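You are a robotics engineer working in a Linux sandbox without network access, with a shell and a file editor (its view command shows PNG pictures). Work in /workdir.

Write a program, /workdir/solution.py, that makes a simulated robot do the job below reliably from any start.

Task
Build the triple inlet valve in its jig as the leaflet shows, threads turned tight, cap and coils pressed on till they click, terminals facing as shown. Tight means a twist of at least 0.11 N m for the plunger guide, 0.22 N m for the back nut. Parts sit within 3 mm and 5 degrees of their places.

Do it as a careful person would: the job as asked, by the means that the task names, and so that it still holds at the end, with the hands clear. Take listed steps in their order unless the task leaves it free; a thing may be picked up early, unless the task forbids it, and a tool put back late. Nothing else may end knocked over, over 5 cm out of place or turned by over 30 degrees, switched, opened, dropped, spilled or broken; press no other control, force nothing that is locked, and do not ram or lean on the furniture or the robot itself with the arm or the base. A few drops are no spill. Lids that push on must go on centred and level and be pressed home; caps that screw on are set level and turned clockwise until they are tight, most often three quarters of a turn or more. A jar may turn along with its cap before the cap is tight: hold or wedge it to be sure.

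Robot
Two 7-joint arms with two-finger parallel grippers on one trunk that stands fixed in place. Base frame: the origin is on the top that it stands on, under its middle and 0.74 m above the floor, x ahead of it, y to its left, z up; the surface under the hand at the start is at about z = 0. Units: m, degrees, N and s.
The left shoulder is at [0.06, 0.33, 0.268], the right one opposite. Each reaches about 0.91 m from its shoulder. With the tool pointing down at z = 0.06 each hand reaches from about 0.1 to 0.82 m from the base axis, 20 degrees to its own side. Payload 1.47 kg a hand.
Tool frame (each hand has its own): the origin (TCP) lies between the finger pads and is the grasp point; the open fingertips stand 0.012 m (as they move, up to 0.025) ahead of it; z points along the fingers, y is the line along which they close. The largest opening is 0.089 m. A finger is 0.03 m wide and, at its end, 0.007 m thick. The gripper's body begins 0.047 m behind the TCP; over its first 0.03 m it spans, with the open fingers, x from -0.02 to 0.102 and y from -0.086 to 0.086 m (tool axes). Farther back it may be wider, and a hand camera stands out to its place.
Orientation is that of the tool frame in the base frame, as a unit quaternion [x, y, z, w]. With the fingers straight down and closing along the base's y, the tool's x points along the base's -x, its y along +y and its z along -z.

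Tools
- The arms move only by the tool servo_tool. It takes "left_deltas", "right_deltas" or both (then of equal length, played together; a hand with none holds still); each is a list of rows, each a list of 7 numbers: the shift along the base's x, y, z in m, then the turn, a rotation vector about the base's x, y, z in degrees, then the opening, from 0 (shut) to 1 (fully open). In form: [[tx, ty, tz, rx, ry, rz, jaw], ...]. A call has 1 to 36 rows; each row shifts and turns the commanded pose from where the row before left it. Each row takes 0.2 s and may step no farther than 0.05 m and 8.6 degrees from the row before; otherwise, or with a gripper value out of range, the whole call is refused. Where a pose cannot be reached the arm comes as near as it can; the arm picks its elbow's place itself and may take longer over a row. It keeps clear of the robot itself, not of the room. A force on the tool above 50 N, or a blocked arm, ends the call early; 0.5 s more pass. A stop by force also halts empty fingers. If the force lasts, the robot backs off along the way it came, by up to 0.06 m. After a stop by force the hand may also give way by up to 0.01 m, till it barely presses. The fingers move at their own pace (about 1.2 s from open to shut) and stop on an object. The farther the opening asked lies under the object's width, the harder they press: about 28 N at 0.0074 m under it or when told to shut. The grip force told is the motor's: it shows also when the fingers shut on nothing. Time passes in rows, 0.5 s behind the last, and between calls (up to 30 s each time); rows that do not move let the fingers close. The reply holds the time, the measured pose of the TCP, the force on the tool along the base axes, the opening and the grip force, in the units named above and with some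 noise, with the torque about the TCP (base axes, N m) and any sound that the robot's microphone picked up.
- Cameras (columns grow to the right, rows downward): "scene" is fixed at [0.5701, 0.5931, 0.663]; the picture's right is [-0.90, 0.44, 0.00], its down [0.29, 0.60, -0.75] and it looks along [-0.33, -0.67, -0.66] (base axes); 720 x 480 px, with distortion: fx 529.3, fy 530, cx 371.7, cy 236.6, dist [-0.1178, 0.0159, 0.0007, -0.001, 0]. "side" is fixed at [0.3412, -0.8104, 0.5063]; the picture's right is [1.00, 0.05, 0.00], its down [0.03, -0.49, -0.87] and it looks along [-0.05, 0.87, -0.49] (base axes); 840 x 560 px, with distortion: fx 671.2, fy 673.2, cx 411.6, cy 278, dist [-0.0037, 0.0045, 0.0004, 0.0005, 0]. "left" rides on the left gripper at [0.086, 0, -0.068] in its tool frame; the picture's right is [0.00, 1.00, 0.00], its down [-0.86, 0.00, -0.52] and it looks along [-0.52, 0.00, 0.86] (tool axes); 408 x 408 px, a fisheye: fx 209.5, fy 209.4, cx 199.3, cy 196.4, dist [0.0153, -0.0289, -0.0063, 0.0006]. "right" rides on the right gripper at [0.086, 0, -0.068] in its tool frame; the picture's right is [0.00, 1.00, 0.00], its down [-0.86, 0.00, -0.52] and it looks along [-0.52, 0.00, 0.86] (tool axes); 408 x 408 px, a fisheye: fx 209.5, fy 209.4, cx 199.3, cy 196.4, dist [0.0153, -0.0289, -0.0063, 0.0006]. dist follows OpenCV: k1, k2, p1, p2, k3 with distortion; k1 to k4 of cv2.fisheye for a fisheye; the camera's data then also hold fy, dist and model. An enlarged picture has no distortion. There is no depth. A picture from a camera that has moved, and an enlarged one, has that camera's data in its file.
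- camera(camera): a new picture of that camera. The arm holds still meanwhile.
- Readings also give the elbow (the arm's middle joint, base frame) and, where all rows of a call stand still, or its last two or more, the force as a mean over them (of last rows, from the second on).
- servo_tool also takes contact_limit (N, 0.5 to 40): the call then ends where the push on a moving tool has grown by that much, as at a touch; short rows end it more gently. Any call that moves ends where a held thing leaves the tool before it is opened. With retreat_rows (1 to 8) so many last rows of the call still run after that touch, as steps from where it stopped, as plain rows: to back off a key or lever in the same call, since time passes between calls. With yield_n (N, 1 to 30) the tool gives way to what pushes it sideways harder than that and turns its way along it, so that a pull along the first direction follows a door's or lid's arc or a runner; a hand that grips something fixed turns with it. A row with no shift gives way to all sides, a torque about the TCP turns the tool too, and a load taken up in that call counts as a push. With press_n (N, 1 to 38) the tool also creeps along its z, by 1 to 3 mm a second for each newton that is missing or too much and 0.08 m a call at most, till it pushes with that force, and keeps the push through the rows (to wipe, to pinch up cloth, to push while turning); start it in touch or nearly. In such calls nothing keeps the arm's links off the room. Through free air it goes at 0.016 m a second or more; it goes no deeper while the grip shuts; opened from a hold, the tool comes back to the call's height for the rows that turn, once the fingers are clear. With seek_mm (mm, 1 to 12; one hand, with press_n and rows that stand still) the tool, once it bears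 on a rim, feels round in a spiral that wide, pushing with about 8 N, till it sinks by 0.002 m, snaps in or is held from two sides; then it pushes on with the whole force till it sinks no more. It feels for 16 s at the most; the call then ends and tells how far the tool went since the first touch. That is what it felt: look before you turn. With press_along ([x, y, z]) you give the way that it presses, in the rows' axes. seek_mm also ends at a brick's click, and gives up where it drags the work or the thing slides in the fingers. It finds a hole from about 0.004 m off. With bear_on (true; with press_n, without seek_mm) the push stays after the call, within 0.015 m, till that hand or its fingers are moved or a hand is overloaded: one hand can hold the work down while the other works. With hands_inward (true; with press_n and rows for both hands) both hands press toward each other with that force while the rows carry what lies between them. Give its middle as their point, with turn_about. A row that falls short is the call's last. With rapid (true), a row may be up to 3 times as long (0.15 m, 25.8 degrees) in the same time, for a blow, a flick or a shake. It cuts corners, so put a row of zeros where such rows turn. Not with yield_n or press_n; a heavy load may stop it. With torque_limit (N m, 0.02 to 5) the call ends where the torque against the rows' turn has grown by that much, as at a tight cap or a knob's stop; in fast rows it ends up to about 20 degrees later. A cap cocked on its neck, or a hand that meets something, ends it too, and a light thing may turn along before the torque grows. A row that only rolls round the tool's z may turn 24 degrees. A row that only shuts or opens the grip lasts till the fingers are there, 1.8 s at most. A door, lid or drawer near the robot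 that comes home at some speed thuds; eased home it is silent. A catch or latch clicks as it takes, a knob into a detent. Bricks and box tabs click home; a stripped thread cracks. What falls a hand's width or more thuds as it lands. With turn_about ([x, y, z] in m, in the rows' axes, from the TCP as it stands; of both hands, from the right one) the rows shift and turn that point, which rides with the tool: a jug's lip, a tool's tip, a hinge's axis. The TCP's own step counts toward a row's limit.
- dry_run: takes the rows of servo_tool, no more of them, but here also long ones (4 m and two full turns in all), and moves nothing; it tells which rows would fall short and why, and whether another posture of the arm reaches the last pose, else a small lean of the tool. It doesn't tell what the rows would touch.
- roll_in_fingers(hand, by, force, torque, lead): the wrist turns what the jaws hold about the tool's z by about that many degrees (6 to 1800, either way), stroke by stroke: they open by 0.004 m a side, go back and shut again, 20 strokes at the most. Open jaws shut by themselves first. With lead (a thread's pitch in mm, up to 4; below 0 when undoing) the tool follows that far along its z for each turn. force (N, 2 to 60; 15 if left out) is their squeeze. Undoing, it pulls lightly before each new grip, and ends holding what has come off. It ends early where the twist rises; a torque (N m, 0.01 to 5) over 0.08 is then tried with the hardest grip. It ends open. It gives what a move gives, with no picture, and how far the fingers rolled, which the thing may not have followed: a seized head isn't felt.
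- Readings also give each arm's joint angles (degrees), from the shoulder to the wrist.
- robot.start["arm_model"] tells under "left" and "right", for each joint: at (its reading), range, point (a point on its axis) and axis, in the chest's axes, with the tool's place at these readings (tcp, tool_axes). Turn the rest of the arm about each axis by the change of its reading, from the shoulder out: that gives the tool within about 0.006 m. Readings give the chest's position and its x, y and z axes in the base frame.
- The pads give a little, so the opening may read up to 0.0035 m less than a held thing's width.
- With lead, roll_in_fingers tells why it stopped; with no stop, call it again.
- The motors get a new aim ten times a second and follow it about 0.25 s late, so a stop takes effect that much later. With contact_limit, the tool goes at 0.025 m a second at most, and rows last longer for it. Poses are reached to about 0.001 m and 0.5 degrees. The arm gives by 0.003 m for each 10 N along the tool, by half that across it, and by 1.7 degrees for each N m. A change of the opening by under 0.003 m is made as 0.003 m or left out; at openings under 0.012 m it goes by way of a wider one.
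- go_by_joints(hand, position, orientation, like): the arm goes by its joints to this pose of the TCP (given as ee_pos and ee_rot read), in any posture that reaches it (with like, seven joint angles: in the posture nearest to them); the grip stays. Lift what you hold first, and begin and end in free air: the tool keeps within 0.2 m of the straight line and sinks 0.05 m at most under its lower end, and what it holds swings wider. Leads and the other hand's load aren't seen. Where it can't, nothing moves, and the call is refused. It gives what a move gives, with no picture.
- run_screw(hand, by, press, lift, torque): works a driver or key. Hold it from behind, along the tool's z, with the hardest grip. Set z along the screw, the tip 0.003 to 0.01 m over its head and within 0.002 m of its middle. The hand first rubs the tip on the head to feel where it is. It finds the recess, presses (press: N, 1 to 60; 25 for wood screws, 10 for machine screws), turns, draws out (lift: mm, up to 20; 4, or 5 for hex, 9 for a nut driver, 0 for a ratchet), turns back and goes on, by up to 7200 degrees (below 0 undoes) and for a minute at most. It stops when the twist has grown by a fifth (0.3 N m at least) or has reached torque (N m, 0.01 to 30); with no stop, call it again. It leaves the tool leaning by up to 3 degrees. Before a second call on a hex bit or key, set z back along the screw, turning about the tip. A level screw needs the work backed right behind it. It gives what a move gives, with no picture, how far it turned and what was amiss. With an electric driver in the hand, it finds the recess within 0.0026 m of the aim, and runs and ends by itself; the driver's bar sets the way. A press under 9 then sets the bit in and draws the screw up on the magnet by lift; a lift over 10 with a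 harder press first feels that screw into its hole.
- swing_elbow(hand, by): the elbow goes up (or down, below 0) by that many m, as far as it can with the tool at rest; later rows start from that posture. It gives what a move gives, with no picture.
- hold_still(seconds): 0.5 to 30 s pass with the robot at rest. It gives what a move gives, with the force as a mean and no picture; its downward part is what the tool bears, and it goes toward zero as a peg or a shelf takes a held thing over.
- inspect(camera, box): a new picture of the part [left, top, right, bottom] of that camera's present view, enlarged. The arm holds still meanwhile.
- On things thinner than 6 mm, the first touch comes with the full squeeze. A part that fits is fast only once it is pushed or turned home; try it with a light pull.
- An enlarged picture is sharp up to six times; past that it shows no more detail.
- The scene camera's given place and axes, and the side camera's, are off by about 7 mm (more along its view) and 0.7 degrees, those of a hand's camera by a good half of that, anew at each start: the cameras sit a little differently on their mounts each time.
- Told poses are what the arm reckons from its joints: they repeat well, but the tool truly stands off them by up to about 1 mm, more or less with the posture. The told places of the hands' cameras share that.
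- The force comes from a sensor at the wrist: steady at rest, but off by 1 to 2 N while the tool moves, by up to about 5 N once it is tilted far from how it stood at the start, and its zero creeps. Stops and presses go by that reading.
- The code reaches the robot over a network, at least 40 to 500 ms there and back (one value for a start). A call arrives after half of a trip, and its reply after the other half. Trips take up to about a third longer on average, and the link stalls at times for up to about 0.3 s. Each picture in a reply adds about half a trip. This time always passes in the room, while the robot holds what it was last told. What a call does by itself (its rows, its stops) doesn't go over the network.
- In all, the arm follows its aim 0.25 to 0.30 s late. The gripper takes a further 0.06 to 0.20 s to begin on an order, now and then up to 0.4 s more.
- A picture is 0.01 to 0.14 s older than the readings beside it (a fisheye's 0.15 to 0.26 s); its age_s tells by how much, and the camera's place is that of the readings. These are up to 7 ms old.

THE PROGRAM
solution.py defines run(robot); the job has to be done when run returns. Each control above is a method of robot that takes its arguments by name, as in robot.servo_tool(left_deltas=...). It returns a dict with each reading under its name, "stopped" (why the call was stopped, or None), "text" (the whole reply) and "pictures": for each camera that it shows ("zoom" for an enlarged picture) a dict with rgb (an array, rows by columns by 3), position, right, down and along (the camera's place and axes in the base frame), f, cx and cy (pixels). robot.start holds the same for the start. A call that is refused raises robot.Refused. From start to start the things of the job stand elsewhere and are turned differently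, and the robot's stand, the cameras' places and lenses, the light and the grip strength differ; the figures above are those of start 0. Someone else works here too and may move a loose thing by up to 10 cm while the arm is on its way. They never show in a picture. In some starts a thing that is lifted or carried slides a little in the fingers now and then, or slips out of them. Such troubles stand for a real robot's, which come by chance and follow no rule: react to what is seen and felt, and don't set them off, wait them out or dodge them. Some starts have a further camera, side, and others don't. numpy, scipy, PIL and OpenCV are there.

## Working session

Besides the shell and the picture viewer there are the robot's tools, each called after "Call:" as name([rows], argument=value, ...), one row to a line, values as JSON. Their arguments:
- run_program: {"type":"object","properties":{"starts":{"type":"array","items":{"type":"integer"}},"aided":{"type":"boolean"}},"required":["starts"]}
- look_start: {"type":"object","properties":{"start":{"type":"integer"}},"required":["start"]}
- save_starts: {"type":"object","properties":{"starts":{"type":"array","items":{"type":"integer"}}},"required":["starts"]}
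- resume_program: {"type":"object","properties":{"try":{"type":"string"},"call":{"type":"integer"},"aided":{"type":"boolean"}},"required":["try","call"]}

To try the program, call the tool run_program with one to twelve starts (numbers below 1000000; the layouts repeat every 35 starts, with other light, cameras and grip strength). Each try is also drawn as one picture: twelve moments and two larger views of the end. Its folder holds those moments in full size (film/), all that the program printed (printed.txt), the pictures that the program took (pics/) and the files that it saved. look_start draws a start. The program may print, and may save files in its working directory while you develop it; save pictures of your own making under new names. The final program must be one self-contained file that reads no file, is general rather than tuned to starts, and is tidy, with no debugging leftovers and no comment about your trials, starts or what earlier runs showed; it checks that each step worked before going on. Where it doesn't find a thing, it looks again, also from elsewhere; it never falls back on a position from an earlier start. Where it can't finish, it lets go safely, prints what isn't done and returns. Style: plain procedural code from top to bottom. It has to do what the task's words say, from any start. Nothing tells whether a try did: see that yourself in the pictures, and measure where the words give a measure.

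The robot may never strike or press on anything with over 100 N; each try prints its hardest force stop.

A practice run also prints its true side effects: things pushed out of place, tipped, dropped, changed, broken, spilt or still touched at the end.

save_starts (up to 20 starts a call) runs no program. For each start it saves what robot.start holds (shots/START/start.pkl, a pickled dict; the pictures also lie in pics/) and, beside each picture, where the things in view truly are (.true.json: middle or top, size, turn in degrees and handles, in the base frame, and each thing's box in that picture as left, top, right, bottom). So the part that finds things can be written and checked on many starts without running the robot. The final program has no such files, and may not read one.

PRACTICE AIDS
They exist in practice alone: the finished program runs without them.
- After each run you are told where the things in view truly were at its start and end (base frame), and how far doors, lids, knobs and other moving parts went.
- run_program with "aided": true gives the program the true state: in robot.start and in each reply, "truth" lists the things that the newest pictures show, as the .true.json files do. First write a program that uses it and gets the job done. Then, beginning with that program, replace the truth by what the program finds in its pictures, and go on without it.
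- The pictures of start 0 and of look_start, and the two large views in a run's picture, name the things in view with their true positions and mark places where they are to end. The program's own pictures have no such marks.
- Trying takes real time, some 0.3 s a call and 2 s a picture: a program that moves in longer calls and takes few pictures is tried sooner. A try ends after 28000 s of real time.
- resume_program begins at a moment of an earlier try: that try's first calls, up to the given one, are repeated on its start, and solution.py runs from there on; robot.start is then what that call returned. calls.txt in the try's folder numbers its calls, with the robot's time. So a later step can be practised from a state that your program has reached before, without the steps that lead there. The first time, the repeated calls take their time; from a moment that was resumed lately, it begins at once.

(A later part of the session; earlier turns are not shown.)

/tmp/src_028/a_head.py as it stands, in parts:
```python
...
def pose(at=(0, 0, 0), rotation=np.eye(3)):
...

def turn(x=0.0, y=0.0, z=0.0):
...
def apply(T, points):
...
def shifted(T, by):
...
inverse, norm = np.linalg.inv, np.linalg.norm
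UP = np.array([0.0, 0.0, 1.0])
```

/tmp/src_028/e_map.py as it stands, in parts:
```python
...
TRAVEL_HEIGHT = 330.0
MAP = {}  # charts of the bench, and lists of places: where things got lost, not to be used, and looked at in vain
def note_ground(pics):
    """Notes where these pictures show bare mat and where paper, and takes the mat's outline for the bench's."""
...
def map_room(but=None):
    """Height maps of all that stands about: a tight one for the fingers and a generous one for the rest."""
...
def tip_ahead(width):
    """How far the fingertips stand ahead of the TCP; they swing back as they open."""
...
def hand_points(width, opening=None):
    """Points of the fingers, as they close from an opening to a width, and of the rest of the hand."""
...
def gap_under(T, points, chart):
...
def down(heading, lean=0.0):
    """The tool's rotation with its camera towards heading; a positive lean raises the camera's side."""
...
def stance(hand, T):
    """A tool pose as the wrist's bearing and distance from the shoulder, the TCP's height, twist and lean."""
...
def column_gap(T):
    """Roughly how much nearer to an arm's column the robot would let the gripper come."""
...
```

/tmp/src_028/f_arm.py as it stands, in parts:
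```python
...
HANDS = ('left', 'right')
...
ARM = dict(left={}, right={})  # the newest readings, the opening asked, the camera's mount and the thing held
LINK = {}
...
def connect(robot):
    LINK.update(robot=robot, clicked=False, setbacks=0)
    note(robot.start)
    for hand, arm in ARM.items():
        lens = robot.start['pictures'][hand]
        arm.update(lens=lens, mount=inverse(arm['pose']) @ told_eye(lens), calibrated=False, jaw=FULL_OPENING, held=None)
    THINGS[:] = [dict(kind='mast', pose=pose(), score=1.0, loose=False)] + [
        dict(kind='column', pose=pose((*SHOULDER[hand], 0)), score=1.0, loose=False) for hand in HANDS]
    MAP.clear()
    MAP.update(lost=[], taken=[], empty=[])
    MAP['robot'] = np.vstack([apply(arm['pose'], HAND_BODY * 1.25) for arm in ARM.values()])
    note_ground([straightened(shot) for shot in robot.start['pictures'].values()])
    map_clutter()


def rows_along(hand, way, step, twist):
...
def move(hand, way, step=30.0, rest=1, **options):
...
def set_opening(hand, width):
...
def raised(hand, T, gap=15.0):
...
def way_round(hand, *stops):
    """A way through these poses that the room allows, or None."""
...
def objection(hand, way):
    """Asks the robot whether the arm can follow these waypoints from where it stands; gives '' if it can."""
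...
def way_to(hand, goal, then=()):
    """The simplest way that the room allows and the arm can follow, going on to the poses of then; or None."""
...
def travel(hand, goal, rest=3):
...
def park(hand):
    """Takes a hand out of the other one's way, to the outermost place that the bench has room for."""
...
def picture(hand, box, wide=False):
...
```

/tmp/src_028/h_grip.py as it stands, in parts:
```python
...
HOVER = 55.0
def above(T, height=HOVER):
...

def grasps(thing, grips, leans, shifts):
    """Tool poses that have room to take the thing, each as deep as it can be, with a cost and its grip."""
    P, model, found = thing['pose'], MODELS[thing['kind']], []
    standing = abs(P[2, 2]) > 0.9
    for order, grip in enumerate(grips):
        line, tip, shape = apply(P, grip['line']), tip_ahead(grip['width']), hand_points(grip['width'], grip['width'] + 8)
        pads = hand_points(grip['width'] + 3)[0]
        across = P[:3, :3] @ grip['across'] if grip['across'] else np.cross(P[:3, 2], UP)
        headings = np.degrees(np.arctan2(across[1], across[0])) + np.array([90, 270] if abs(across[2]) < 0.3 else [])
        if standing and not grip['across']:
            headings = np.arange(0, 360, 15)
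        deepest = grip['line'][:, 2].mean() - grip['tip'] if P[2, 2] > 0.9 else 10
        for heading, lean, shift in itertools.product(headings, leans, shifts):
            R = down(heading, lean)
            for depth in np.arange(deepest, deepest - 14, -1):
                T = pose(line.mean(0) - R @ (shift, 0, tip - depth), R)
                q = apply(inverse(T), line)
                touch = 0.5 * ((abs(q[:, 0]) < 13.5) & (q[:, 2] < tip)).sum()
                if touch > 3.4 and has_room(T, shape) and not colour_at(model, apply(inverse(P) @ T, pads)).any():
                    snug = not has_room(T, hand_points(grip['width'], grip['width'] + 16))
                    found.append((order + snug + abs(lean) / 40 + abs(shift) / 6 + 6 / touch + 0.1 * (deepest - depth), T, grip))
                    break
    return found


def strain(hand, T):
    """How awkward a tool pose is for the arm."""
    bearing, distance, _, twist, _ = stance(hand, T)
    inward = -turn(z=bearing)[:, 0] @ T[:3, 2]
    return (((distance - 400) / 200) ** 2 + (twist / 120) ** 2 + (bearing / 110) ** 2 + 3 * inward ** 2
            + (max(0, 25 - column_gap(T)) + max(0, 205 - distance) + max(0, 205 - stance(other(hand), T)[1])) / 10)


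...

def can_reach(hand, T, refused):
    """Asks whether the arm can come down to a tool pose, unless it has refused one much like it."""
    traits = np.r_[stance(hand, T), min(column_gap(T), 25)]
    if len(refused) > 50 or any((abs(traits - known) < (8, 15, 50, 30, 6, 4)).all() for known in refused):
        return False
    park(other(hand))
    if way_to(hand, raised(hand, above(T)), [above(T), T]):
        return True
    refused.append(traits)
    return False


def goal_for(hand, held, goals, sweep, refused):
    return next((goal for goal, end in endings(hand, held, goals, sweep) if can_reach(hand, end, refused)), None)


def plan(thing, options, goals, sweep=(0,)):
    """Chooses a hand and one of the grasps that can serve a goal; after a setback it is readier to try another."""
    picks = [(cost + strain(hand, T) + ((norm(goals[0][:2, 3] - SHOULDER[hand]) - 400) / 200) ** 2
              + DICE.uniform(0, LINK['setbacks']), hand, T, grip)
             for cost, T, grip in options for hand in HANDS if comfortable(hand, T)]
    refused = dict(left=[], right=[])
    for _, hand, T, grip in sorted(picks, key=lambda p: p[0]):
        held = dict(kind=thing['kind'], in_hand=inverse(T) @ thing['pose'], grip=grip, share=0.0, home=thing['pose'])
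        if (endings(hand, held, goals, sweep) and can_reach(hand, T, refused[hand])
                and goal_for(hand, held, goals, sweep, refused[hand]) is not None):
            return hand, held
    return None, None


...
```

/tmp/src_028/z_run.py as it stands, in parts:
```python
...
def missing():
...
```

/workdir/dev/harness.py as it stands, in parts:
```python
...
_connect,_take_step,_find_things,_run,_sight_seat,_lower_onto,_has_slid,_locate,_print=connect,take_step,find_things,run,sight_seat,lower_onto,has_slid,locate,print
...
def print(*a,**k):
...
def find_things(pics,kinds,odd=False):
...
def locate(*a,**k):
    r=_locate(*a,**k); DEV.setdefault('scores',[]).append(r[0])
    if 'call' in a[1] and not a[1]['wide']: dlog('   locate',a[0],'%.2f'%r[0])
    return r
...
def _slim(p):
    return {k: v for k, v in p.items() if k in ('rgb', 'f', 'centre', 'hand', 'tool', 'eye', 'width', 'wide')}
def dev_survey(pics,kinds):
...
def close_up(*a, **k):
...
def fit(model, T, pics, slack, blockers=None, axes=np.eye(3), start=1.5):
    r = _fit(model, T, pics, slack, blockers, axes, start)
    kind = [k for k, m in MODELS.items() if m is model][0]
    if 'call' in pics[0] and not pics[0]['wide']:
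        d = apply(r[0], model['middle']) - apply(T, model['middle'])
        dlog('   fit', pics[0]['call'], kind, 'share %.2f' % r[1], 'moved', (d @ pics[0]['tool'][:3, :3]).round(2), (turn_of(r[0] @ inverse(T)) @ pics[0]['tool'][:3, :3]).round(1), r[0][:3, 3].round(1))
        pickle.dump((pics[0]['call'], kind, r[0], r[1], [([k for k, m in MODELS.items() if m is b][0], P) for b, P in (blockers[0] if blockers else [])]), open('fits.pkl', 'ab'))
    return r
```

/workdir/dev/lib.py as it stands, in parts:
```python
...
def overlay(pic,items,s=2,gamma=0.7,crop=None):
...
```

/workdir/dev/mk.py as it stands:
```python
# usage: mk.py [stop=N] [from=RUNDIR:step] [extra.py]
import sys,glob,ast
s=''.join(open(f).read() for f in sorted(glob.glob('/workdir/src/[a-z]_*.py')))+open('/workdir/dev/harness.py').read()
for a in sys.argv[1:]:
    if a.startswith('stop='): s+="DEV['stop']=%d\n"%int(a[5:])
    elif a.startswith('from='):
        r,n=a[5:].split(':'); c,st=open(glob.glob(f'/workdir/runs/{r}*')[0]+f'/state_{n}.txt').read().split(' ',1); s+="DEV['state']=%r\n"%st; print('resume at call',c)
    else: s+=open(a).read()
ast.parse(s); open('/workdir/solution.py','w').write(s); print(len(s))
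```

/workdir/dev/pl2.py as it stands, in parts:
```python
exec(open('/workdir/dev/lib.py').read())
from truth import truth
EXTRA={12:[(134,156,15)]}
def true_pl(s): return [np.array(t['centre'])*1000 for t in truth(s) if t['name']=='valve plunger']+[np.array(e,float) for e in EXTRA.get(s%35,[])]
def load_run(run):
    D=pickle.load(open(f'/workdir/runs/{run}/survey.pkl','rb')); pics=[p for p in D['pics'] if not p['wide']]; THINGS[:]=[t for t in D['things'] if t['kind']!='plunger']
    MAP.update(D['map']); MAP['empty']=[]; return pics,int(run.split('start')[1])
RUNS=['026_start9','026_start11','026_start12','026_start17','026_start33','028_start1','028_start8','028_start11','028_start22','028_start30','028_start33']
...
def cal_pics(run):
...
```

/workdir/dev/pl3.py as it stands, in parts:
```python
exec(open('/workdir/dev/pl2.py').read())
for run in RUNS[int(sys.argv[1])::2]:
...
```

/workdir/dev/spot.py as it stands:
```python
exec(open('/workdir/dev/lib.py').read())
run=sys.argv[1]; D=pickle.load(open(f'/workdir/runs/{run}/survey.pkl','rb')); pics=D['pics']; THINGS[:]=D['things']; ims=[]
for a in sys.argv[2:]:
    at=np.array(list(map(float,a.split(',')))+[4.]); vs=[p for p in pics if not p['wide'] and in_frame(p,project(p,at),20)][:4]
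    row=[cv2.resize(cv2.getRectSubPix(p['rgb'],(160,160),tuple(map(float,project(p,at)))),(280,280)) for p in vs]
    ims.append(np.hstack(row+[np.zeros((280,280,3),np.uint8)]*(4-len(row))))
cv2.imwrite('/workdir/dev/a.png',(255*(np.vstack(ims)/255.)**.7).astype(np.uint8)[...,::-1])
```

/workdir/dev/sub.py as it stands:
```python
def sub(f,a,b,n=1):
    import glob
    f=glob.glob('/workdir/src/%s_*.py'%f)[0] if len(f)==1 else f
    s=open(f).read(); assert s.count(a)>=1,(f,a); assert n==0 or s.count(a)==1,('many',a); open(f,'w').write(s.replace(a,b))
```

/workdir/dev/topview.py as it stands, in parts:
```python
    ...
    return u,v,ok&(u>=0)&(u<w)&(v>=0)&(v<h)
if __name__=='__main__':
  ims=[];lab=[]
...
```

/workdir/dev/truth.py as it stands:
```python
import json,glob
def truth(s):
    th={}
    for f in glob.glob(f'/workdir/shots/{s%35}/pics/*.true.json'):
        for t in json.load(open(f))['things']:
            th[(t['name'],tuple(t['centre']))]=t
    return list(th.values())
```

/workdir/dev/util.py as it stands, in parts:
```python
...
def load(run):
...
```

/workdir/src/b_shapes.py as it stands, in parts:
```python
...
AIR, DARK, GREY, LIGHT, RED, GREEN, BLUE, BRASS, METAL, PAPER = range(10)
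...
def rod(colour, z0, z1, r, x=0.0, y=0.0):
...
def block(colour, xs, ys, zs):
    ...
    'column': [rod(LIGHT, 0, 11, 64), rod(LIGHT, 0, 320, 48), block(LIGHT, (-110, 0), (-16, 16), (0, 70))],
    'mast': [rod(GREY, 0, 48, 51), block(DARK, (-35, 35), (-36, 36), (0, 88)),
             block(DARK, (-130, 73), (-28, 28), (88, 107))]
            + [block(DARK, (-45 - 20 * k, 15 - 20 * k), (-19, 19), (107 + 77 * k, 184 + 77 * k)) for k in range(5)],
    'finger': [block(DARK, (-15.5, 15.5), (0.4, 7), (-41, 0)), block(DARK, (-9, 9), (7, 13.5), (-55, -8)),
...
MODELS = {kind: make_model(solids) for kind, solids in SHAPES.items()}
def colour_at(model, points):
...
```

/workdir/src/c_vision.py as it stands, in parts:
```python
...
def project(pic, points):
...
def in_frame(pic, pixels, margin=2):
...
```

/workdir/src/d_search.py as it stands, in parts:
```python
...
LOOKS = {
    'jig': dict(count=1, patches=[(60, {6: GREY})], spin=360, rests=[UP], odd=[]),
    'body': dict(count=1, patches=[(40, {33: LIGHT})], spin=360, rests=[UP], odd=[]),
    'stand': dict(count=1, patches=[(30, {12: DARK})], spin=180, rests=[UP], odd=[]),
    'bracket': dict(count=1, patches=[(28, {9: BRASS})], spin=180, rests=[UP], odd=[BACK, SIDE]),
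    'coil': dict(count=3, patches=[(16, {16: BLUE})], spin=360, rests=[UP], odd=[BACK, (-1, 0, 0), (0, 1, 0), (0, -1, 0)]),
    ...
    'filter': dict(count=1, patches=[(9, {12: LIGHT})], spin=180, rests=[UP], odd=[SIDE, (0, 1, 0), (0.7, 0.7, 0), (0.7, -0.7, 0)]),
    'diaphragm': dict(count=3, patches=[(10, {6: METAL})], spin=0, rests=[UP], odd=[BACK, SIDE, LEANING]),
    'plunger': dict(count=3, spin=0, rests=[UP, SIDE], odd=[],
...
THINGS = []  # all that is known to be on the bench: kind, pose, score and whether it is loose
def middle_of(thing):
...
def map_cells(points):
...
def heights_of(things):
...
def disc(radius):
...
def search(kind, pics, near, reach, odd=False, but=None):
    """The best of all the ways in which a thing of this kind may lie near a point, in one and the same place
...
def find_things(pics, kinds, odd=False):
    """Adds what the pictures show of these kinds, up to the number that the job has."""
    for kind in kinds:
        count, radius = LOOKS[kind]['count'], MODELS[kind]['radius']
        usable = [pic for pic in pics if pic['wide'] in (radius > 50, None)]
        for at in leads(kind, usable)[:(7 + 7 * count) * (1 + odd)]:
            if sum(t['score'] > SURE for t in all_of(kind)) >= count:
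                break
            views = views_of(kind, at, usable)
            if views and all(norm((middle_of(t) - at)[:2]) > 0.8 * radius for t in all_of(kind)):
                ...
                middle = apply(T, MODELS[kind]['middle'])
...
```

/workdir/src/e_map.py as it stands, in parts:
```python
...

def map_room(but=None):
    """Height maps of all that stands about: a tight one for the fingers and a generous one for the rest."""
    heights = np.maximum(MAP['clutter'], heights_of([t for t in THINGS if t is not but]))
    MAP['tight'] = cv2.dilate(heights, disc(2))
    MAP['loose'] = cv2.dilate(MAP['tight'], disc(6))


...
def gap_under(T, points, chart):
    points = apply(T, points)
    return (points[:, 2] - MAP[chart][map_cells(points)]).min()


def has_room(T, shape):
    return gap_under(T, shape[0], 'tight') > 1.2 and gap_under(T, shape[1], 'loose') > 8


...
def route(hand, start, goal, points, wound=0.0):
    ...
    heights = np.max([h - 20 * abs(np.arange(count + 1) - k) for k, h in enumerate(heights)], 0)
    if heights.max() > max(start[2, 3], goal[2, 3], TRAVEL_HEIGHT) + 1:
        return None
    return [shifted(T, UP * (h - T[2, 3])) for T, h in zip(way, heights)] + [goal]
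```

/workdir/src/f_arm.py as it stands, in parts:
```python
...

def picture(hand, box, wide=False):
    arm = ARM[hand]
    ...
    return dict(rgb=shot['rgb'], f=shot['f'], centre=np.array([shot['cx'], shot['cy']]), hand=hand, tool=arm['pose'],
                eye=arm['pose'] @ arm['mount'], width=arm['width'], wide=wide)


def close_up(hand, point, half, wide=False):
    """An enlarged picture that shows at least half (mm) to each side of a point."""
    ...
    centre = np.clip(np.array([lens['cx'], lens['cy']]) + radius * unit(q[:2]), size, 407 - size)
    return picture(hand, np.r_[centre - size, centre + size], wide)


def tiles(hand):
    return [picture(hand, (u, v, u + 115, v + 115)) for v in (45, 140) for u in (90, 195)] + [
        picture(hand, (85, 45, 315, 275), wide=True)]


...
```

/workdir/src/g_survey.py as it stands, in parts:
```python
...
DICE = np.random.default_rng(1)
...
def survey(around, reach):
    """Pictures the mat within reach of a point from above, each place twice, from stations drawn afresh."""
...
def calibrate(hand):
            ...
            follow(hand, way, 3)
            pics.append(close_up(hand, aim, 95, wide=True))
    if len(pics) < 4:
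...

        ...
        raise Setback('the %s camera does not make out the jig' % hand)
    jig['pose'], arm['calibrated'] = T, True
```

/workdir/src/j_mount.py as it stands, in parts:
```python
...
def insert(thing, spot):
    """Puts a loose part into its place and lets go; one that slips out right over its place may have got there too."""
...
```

```bash
cd /workdir; cat > /tmp/ed6.py <<'EOF'
import sys,re; sys.path.insert(0,'/workdir/dev')
from sub import sub
sub('g',"    jig['pose'], arm['calibrated'] = T, True\n","    jig['pose'], arm['calibrated'] = T, True\n    MAP['pictures'] += pics\n")
sub('g',"close_up(hand, aim, 95, wide=True)","close_up(hand, aim, 95, suits=('large', 'small'))")
sub('f',"def picture(hand, box, wide=False):","def picture(hand, box, suits=('small',)):")
sub('f',"wide=wide)","suits=suits)")
sub('f',"def close_up(hand, point, half, wide=False):","def close_up(hand, point, half, suits=('small',)):")
sub('f',"centre + size], wide)","centre + size], suits)")
sub('f',"(85, 45, 315, 275), wide=True)","(85, 45, 315, 275), ('large',))")
sub('d',"if pic['wide'] in (radius > 50, None)]","if ('large' if radius > 50 else 'small') in pic['suits']]")
s=open('/workdir/dev/harness.py').read()
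s=s.replace("not a[1]['wide']","a[1]['suits']==('small',)").replace("not pics[0]['wide']","pics[0]['suits']==('small',)").replace("'width', 'wide')","'width', 'suits')")
open('/workdir/dev/harness.py','w').write(s)
EOF
python3 /tmp/ed6.py; cat > dev/test_find.py <<'EOF'
exec(open('/workdir/dev/pl2.py').read())
NAMES={'triple valve body':'body','valve diaphragm':'diaphragm','valve plunger':'plunger','valve bracket':'bracket','flow limiter':'limiter','basket filter':'filter','plunger guide':'guide','valve coil':'coil','back nut':'nut'}
def survey_pics(run):
    D=pickle.load(open(f'/workdir/runs/{run}/survey.pkl','rb')); pics=D['pics']
    if 'wide' in pics[0]:
        for p in pics: p['suits']=('large',) if p['wide'] else ('small',)
        pics+=[dict(p,suits=('large','small')) for p in cal_pics(run)]
    return D,pics
def report(s,old):
    tr=[(NAMES.get(t['name'],t['name']),np.array(t['centre'])*1000) for t in truth(s)]; used=set(); out=[]
    for t in THINGS[3:]:
        m=middle_of(t); d=[(norm(m[:2]-c[:2]),k) for k,(n,c) in enumerate(tr) if n==t['kind']]
        was=min([norm(middle_of(o)-m) for o in old if o['kind']==t['kind']]+[99])
        if d and min(d)[0]<15: used.add(min(d)[1])
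        out.append(t['kind'][:3]+'%.0f'%(100*t['score'])+('' if d and min(d)[0]<3 or was<3 else '?@%d,%d'%(m[0],m[1]))+('' if t['pose'][2,2]>.9 else 'L'))
    print(s,' '.join(out),'MISSED',[(n,c.round().tolist()) for k,(n,c) in enumerate(tr) if k not in used],missing(),flush=True)
if __name__=='__main__':
  for run in (RUNS[int(sys.argv[1])::2] if len(sys.argv[1])==1 else sys.argv[1:]):
    s=int(run.split('start')[1]); D,pics=survey_pics(run); THINGS[:]=D['things'][:3]
    MAP.clear(); MAP.update(robot=np.zeros((1,3)),empty=[]); note_ground(pics); t0=time.process_time()
    find_things(pics,list(LOOKS)); print('%.0fs'%(time.process_time()-t0),end=' '); report(s,D['things'])
EOF
export OMP_NUM_THREADS=1 OPENBLAS_NUM_THREADS=1; (python3 dev/test_find.py 0 > /tmp/a.txt 2>&1 & python3 dev/test_find.py 1 > /tmp/b.txt 2>&1; wait); cat /tmp/a.txt /tmp/b.txt | tail -12
```

```text
36s 9 jig82 bod69 sta81 bra83 coi71 coi68 coi69 cap83 lim73 nut82 gui70L gui70L gui71L fil81 dia78 dia77 dia78 plu69 plu76 plu70 MISSED [] []
119s 12 jig79 bod62 sta73 bra83 coi66 coi67 coi69 cap81 lim71 nut79 gui64L gui68L gui69L fil73 dia79 dia77 dia75 plu63 plu66 plu58L MISSED [] []
57s 33 jig77 bod66 sta85 bra79 coi69 coi69 coi71 cap81 lim73 nut80 gui67L gui68L gui71L fil76 dia77 dia77 dia78 plu65 plu67 plu70 MISSED [] []
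63s 8 jig81 bod68 sta80 bra85 coi65 coi67 coi71 cap81 lim71 nut84 gui67L gui71L gui70L fil78 dia79 dia80 dia76 plu66 plu66 plu65 MISSED [] []
58s 22 jig80 bod72 sta76 bra86 coi70 coi73 coi69 cap84 lim74 nut85 gui71L gui72L gui68L fil77 dia80 dia78 dia80 plu70 plu69 plu75 MISSED [] []
52s 33 jig77 bod66 sta85 bra82 coi69 coi69 coi71 cap82 lim74 nut78 gui70L gui71L gui69L fil78 dia78 dia78 dia79 plu65 plu67 plu70 MISSED [] []
35s 11 jig82 bod70 sta79 bra85 coi70 coi71 coi74 cap81 lim75 nut83 gui68L gui68L gui66L fil82 dia78 dia77 dia80 plu66 plu69 plu67 MISSED [] []
62s 17 jig74 bod68 sta81 bra81 coi68 coi69 coi70 cap81 lim73 nut83 gui68L gui67L gui70L fil74 dia75 dia77 dia80 plu66 plu64 plu72 MISSED [] []
79s 1 jig80 bod70 sta80 bra89 coi74 coi67 coi72 cap84 lim73 nut84 gui65L gui72L gui72L fil79 dia80 dia78 dia80 plu72 plu68 plu69 MISSED [] []
68s 11 jig81 bod70 sta79 bra81 coi72 coi71 coi69 cap82 lim64 nut84 gui69L gui68L gui66L fil81 dia77 dia77 dia80 plu66 plu69 plu70 MISSED [] []
63s 30 jig75 bod66 sta81 bra84 coi69 coi73 coi68 cap82 lim68 nut84 gui69L gui71L gui74L fil81 dia75 dia79 dia77 plu65 plu60L plu68 MISSED [] []
```

```bash
cd /workdir; python3 - <<'EOF'
import sys; sys.path.insert(0,'dev')
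from truth import truth
import numpy as np
M=[];C=[]
for s in range(35):
    for t in truth(s):
        x,y,z=np.array(t['centre'])*1000; n=t['name'].split()[-1]
        dm=min(np.hypot(x,y)-51, np.hypot(max(x-73,-130-x,0),max(abs(y)-28,0)))
        dc=min(np.hypot(x-60,y-330),np.hypot(x-60,y+330))
        if dm<45: M.append((round(dm),s,n,round(x),round(y)))
        if dc<100: C.append((round(dc),s,n,round(x),round(y)))
print(sorted(M)); print(sorted(C))
EOF
cat > /tmp/x_probe.py <<'EOF'

def run(robot):
    connect(robot); robot=LINK['robot']
    import re
    for h in HANDS: move(h,[above(ARM[h]['pose'],TRAVEL_HEIGHT-ARM[h]['pose'][2,3])])
    MAP['clutter'][:]=0; map_room()
    park('left'); hand='right'
    travel(hand,pose((250,-130,200),down(0)))
    for opening in (45,):
      set_opening(hand,opening)
      # approach the mast from a direction; report the closest TCP distance allowed
      for name,bear,base in (('front',0,(73,0)),('fr45',-45,(73,-28)),('sideA',-90,(60,-28)),('side0',-90,(0,-28)),('sideB',-90,(-72,-28))):
        out=turn(z=bear)[:,0]; line=[]
        for head,lean in ((0,0),(90,0),(0,-15),(0,-30),(0,-45),(180,15),(180,30),(180,45),(180,60)):
            R=down(bear+head,lean); far=pose(np.r_[base,0]+out*110+UP*(30 if abs(lean)<40 else 26),R)
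            way=way_round(hand,above(far))
            if way is None or objection(hand,way): line.append('%d/%d:x'%(head,lean)); continue
            rows=rows_along(hand,way[::3]+[above(far),far],1000,120); n=len(rows)
            rows+=rows_along(hand,[far],1000,120)[:0]+[[*map(float,-out*0.008),0,0,0,opening/88.7]]*min(18,36-n)
            t=robot.dry_run(right_deltas=rows)['text']; m=re.search(r'\(row (\d+): ([^;]*); short by ([\d.]+)',t)
            line.append('%d/%d:%s'%(head,lean,'%.0f%s'%(110-8*(int(m[1])-n)+1000*float(m[3]),'' if 'body' in m[2] else m[2][:9]) if m else '<%d'%(110-8*(len(rows)-n))))
        open('probe.txt','a').write(name+' '+' '.join(line)+'\n')
    _print('ok')
EOF
python3 dev/mk.py /tmp/x_probe.py; python3 - <<'EOF'
exec(open('/workdir/dev/lib.py').read())
print(down(0,30)[:,2], down(0,30)[:,0])
EOF
```

```text
[(2, 5, 'guide', 75, 23), (17, 11, 'plunger', 90, -28), (26, 1, 'coil', 99, -8), (28, 0, 'coil', 92, -48), (31, 21, 'diaphragm', 103, 36), (35, 15, 'coil', 108, 5), (40, 16, 'bracket', 113, -6), (41, 6, 'guide', 114, -7), (41, 18, 'diaphragm', 71, 69)]
[(84, 33, 'filter', 60, 246), (86, 9, 'plunger', 66, 244), (93, 28, 'diaphragm', 148, -360), (98, 7, 'guide', 67, 232), (99, 8, 'plunger', 120, 409), (99, 17, 'coil', 157, -349)]
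88474
[ 5.00000000e-01 -1.06057524e-16 -8.66025404e-01] [8.66025404e-01 6.12323400e-17 5.00000000e-01]
```

Call:
run_program(starts=[0], aided=true)

```text
start 0: the program ran to its end; ended at 39 s after 78 calls; force stops 0; side effects: none; picture: runs/029_start0/film.png
truly, at the start (base frame, m): triple valve body middle [0.227, 0.007, 0.031], turned 85.0 degrees; valve diaphragm middle [0.184, 0.13, 0.007], turned 35.0 degrees; valve plunger middle [0.166, 0.18, 0.015], turned 13.0 degrees; valve diaphragm middle [0.337, 0.123, 0.007], turned 153.0 degrees; valve plunger middle [0.395, 0.151, 0.015], turned 31.0 degrees; valve diaphragm middle [0.437, 0.106, 0.007], turned 100.0 degrees; valve plunger middle [0.33, -0.216, 0.015], turned -111.0 degrees; valve bracket middle [0.329, -0.311, 0.005], turned 62.0 degrees; flow limiter middle [0.436, -0.276, 0.006], turned -42.0 degrees; basket filter middle [0.297, -0.185, 0.012], turned -65.0 degrees; plunger guide middle [0.273, 0.284, 0.015], turned -157.0 degrees; valve coil middle [0.424, -0.207, 0.013], turned 31.0 degrees; plunger guide middle [0.107, 0.234, 0.015], turned -2.0 degrees; valve coil middle [0.117, 0.053, 0.013], turned -148.0 degrees; plunger guide middle [0.397, 0.26, 0.015], turned 114.0 degrees; valve coil middle [0.092, -0.048, 0.013], turned 93.0 degrees
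truly, at the end (base frame, m): triple valve body middle [0.227, 0.007, 0.031], turned 85.0 degrees; valve diaphragm middle [0.184, 0.13, 0.007], turned 35.0 degrees; valve plunger middle [0.166, 0.18, 0.015], turned 13.0 degrees; valve diaphragm middle [0.337, 0.123, 0.007], turned 153.0 degrees; valve plunger middle [0.395, 0.151, 0.015], turned 31.0 degrees; valve diaphragm middle [0.437, 0.106, 0.007], turned 100.0 degrees; valve plunger middle [0.33, -0.216, 0.015], turned -111.0 degrees; valve bracket middle [0.329, -0.311, 0.005], turned 62.0 degrees; flow limiter middle [0.436, -0.276, 0.006], turned -42.0 degrees; basket filter middle [0.297, -0.185, 0.012], turned -65.0 degrees; plunger guide middle [0.273, 0.284, 0.015], turned -157.0 degrees; valve coil middle [0.424, -0.207, 0.013], turned 31.0 degrees; plunger guide middle [0.107, 0.234, 0.015], turned -2.0 degrees; valve coil middle [0.117, 0.053, 0.013], turned -148.0 degrees; plunger guide middle [0.397, 0.26, 0.015], turned 114.0 degrees; valve coil middle [0.092, -0.048, 0.013], turned 93.0 degrees
ok
```

```bash
cd /workdir; cat runs/029_start0/probe.txt; python3 dev/spot.py 028_start1 99,-8 60,0; cat > /tmp/d.py <<'EOF'
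exec(open('/workdir/dev/test_find.py').read().split("if __name__")[0])
D,pics=survey_pics('028_start1'); ims=[]
for p in pics:
    if p['suits']==('large',) and in_frame(p,project(p,(30,0,60)),50): ims.append(cv2.resize(overlay(p,[('mast',pose())],2),(600,600)))
D,pics=survey_pics('026_start17')
for p in pics:
    if p['suits']==('large',) and in_frame(p,project(p,(-40,0,60)),60): ims.append(cv2.resize(overlay(p,[('mast',pose())],2),(600,600)))
print(len(ims)); ims=(ims+[ims[0]*0]*6)[:6]
cv2.imwrite('/workdir/dev/a.png',np.vstack([np.hstack(ims[:3]),np.hstack(ims[3:])])[...,::-1])
EOF
python3 /tmp/d.py
```

```text
front 0/0:-2 90/0:32 0/-15:-8 0/-30:-5 0/-45:-4 180/15:18 180/30:-5 180/45:-4 180/60:3
fr45 0/0:-1 90/0:22 0/-15:0 0/-30:2 0/-45:4 180/15:0 180/30:2 180/45:3 180/60:11
sideA 0/0:162 90/0:36 0/-15:x 0/-30:x 0/-45:x 180/15:x 180/30:x 180/45:x 180/60:x
side0 0/0:48 90/0:78 0/-15:x 0/-30:x 0/-45:x 180/15:x 180/30:x 180/45:x 180/60:x
sideB 0/0:27 90/0:27 0/-15:22 0/-30:x 0/-45:x 180/15:22 180/30:x 180/45:x 180/60:x
7
```

View /workdir/dev/a.png

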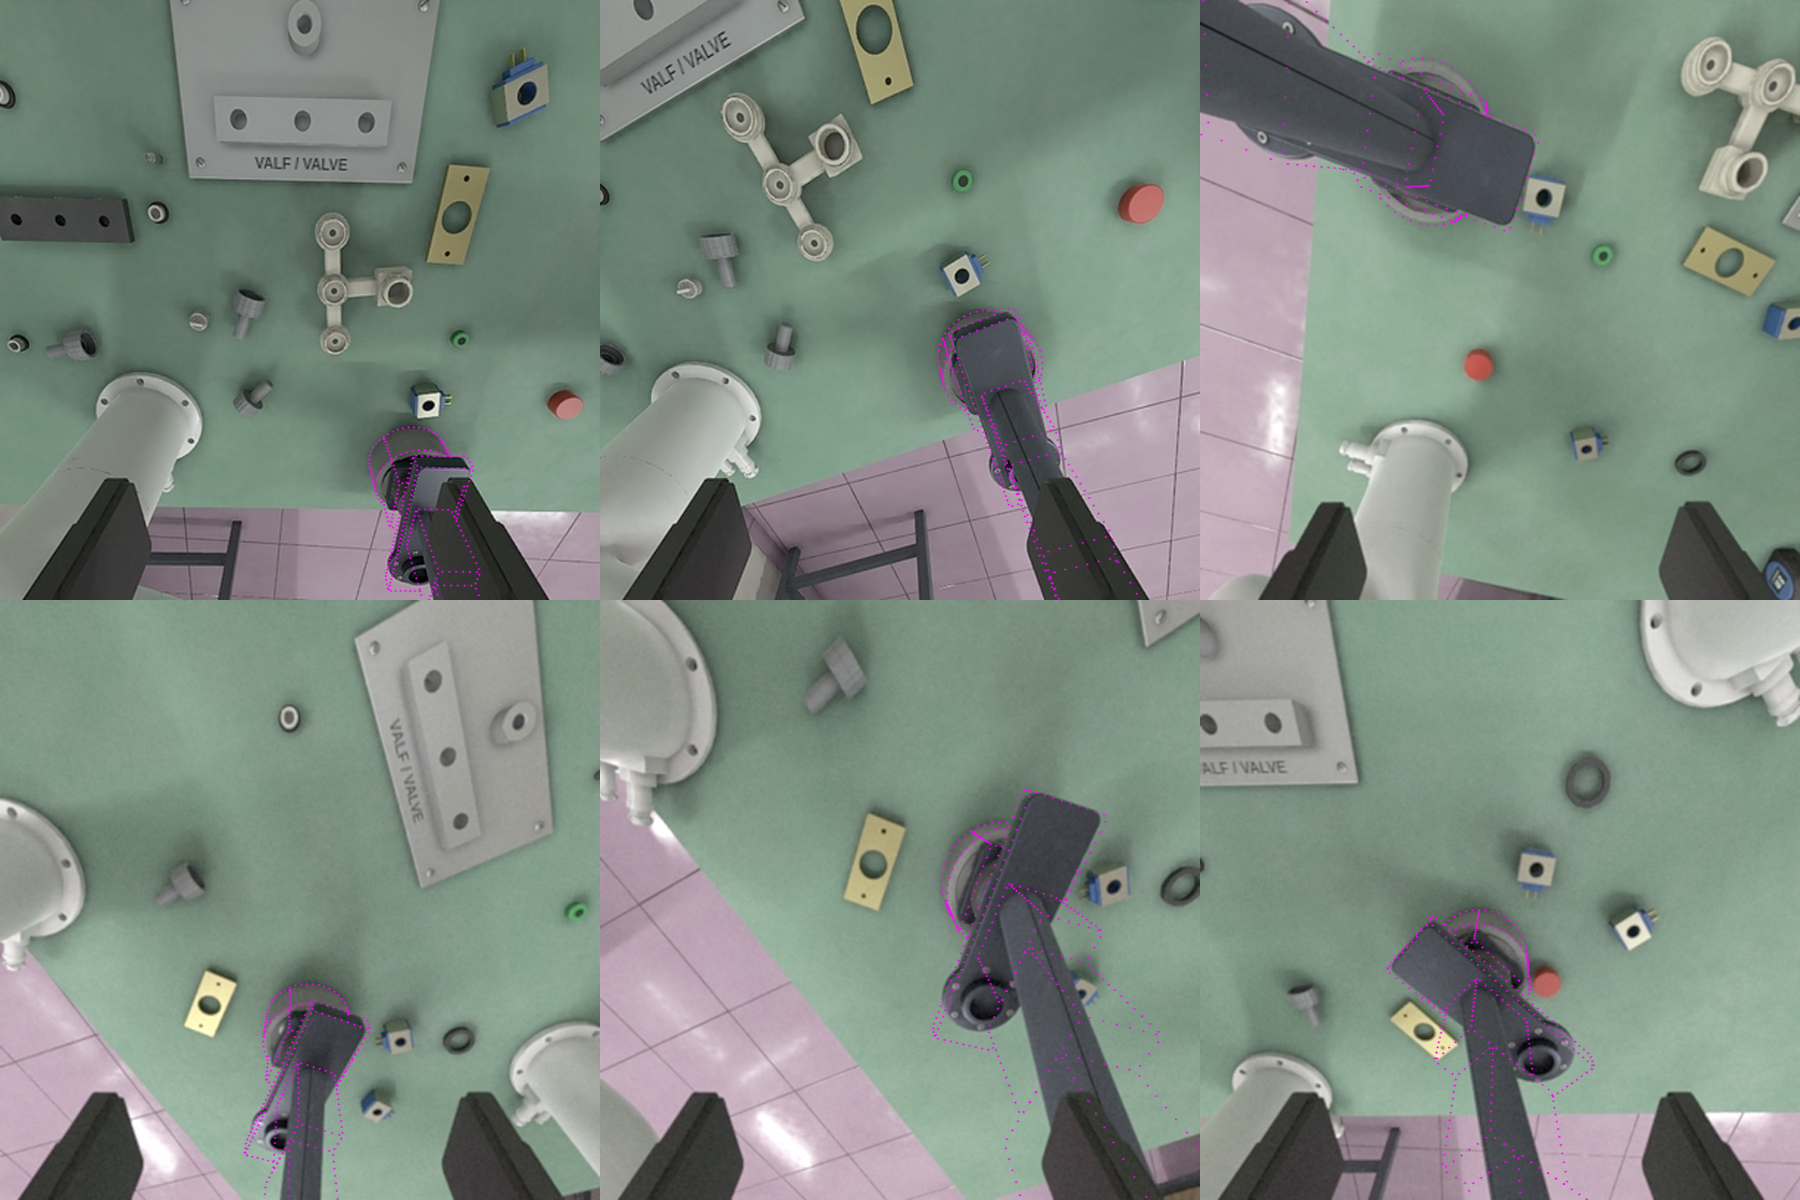

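```bash
cd /workdir; cat > /tmp/ed7.py <<'EOF'
import sys,re; sys.path.insert(0,'/workdir/dev')
from sub import sub
sub('b',"""    'mast': [rod(GREY, 0, 48, 51), block(DARK, (-35, 35), (-36, 36), (0, 88)),
             block(DARK, (-130, 73), (-28, 28), (88, 107))]
""","""    'mast': [rod(GREY, 0, 48, 51), block(DARK, (-35, 35), (-36, 36), (0, 88))],
    'boom': [block(DARK, (-90, 73), (-28, 28), (88, 107)), rod(DARK, 88, 118, 31, -90)]
""")
sub('f',"""[dict(kind='mast', pose=pose(), score=1.0, loose=False)] + [""","""[dict(kind=kind, pose=pose(), score=1.0, loose=False) for kind in ('mast', 'boom')] + [""")
sub('e',"""    \"\"\"Height maps of all that stands about: a tight one for the fingers and a generous one for the rest.\"\"\"
    heights = np.maximum(MAP['clutter'], heights_of([t for t in THINGS if t is not but]))
    MAP['tight'] = cv2.dilate(heights, disc(2))
    MAP['loose'] = cv2.dilate(MAP['tight'], disc(6))
""","""    \"\"\"Height maps of all that stands about but the mast's boom, which the fingers can reach under.\"\"\"
    MAP.update(charts(np.maximum(MAP['clutter'], heights_of([t for t in THINGS if t is not but and t['kind'] != 'boom']))))
""")
sub('e',"""def map_room(but=None):""","""def charts(heights):
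    \"\"\"A height map as it is, a little wider for the fingers, and generous for the rest of the hand.\"\"\"
    return dict(exact=heights, tight=cv2.dilate(heights, disc(2)), loose=cv2.dilate(cv2.dilate(heights, disc(2)), disc(6)))


BOOM, UNDER_BOOM = charts(heights_of([dict(kind='boom', pose=pose())])), 82.0


def map_room(but=None):""")
sub('e',"""    return (points[:, 2] - MAP[chart][map_cells(points)]).min()


def has_room(T, shape):
    return gap_under(T, shape[0], 'tight') > 1.2 and gap_under(T, shape[1], 'loose') > 8
""","""    cells, z = map_cells(points), points[:, 2]
    return (z - np.maximum(MAP[chart][cells], BOOM[chart][cells] * (z > UNDER_BOOM))).min()


def meets_boom(T, points):
    points = apply(T, points)
    return ((points[:, 2] > UNDER_BOOM + 4) & (points[:, 2] < BOOM['exact'][map_cells(points)])).any()


def spare_room(T, shape):
    \"\"\"How much lower the hand could go; under 0, how much higher it would have to be.\"\"\"
    return min(gap_under(T, shape[0], 'tight') - 1.2, gap_under(T, shape[1], 'loose') - 8)


def has_room(T, shape):
    return spare_room(T, shape) > 0
""")
sub('e',"""    if heights.max() > max(start[2, 3], goal[2, 3], TRAVEL_HEIGHT) + 1:
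        return None
    return [shifted(T, UP * (h - T[2, 3])) for T, h in zip(way, heights)] + [goal]
""","""    way = [shifted(T, UP * (h - T[2, 3])) for T, h in zip(way, heights)]
    climbs = [shifted(T, UP * rise) for T, h in ((start, heights[0]), (goal, heights[-1])) for rise in np.arange(15, h - T[2, 3], 15)]
    if heights.max() > max(start[2, 3], goal[2, 3], TRAVEL_HEIGHT) + 1 or any(meets_boom(T, points) for T in way + climbs):
        return None
    return way + [goal]
""")
s=open('/workdir/src/h_grip.py').read()
a=s.index("def grasps("); b=s.index("def strain(")
s=s[:a]+'''def hover_over(T, shape):
    """The pose straight over T from which the hand comes down, lower than usual if the boom is in the way; or None."""
    heights = list(itertools.takewhile(lambda height: has_room(above(T, height), shape), np.arange(5, HOVER + 1, 5)))
    return above(T, heights[-1]) if len(heights) > 5 else None


def grasps(thing, grips, leans, shifts):
    """Tool poses that have room to take the thing, each as deep as it can be, with a cost and its grip."""
    P, model, found = thing['pose'], MODELS[thing['kind']], []
    for order, grip in enumerate(grips):
        line, tip, shape = apply(P, grip['line']), tip_ahead(grip['width']), hand_points(grip['width'], grip['width'] + 8)
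        pads, wide = hand_points(grip['width'] + 3)[0], hand_points(grip['width'], grip['width'] + 16)
        across = P[:3, :3] @ grip['across'] if grip['across'] else np.cross(P[:3, 2], UP)
        headings = np.degrees(np.arctan2(across[1], across[0])) + np.array([90, 270] if abs(across[2]) < 0.3 else [])
        if abs(P[2, 2]) > 0.9 and not grip['across']:
            headings = np.arange(0, 360, 15) + DICE.uniform(0, 15)
        deepest = line.mean(0) - UP * (grip['line'][:, 2].mean() - grip['tip'] if P[2, 2] > 0.9 else 10)
        for heading, lean, shift in itertools.product(headings, leans, shifts):
            R = down(heading, lean)
            lowest = pose(deepest + shift * turn(z=heading)[:, 0] - tip * R[:, 2], R)
            for rise in np.arange(max(0.0, 0.01 - spare_room(lowest, shape)), 22, 1.0):
                T = above(lowest, rise)
                q = apply(inverse(T), line)
                touch = 0.5 * ((abs(q[:, 0]) < 13.5) & (q[:, 2] < tip)).sum()
                if touch > 3.4 and not colour_at(model, apply(inverse(P) @ T, pads)).any() and has_room(T, shape):
                    found.append((order + (not has_room(T, wide)) + abs(lean) / 40 + abs(shift) / 6 + 6 / touch + rise / 10, T, grip))
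                    break
    return found


'''+s[b:]
s=s.replace('''def can_reach(hand, T, refused):
    """Asks whether the arm can come down to a tool pose, unless it has refused one much like it."""
    traits = np.r_[stance(hand, T), min(column_gap(T), 25)]
    if len(refused) > 50 or''','''def can_reach(hand, T, width, refused):
    """Asks whether the arm can come down to a tool pose, unless it has refused one much like it."""
    traits, hover = np.r_[stance(hand, T), min(column_gap(T), 25)], hover_over(T, hand_points(width, width + 8))
    if hover is None or len(refused) > 50 or''')
s=s.replace("way_to(hand, raised(hand, above(T)), [above(T), T])","way_to(hand, hover, [T], width + 14)")
s=s.replace("if can_reach(hand, end, refused))","if can_reach(hand, end, held['grip']['width'] - 8, refused))")
s=s.replace("can_reach(hand, T, refused[hand])","can_reach(hand, T, grip['width'], refused[hand])")
open('/workdir/src/h_grip.py','w').write(s)
EOF
python3 /tmp/ed7.py; sed -n '/^def bulk/,/^def follow/p' src/f_arm.py | head -5
```

```text
def bulk(hand, width=None, held=None):
    """All points that travel with the tool."""
    held = held or ARM[hand]['held']
    fingers, rest = hand_points(width or max(ARM[hand]['width'], ARM[hand]['jaw']))
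    load = [apply(held['in_hand'], MODELS[held['kind']]['rough'])] if held else []
```

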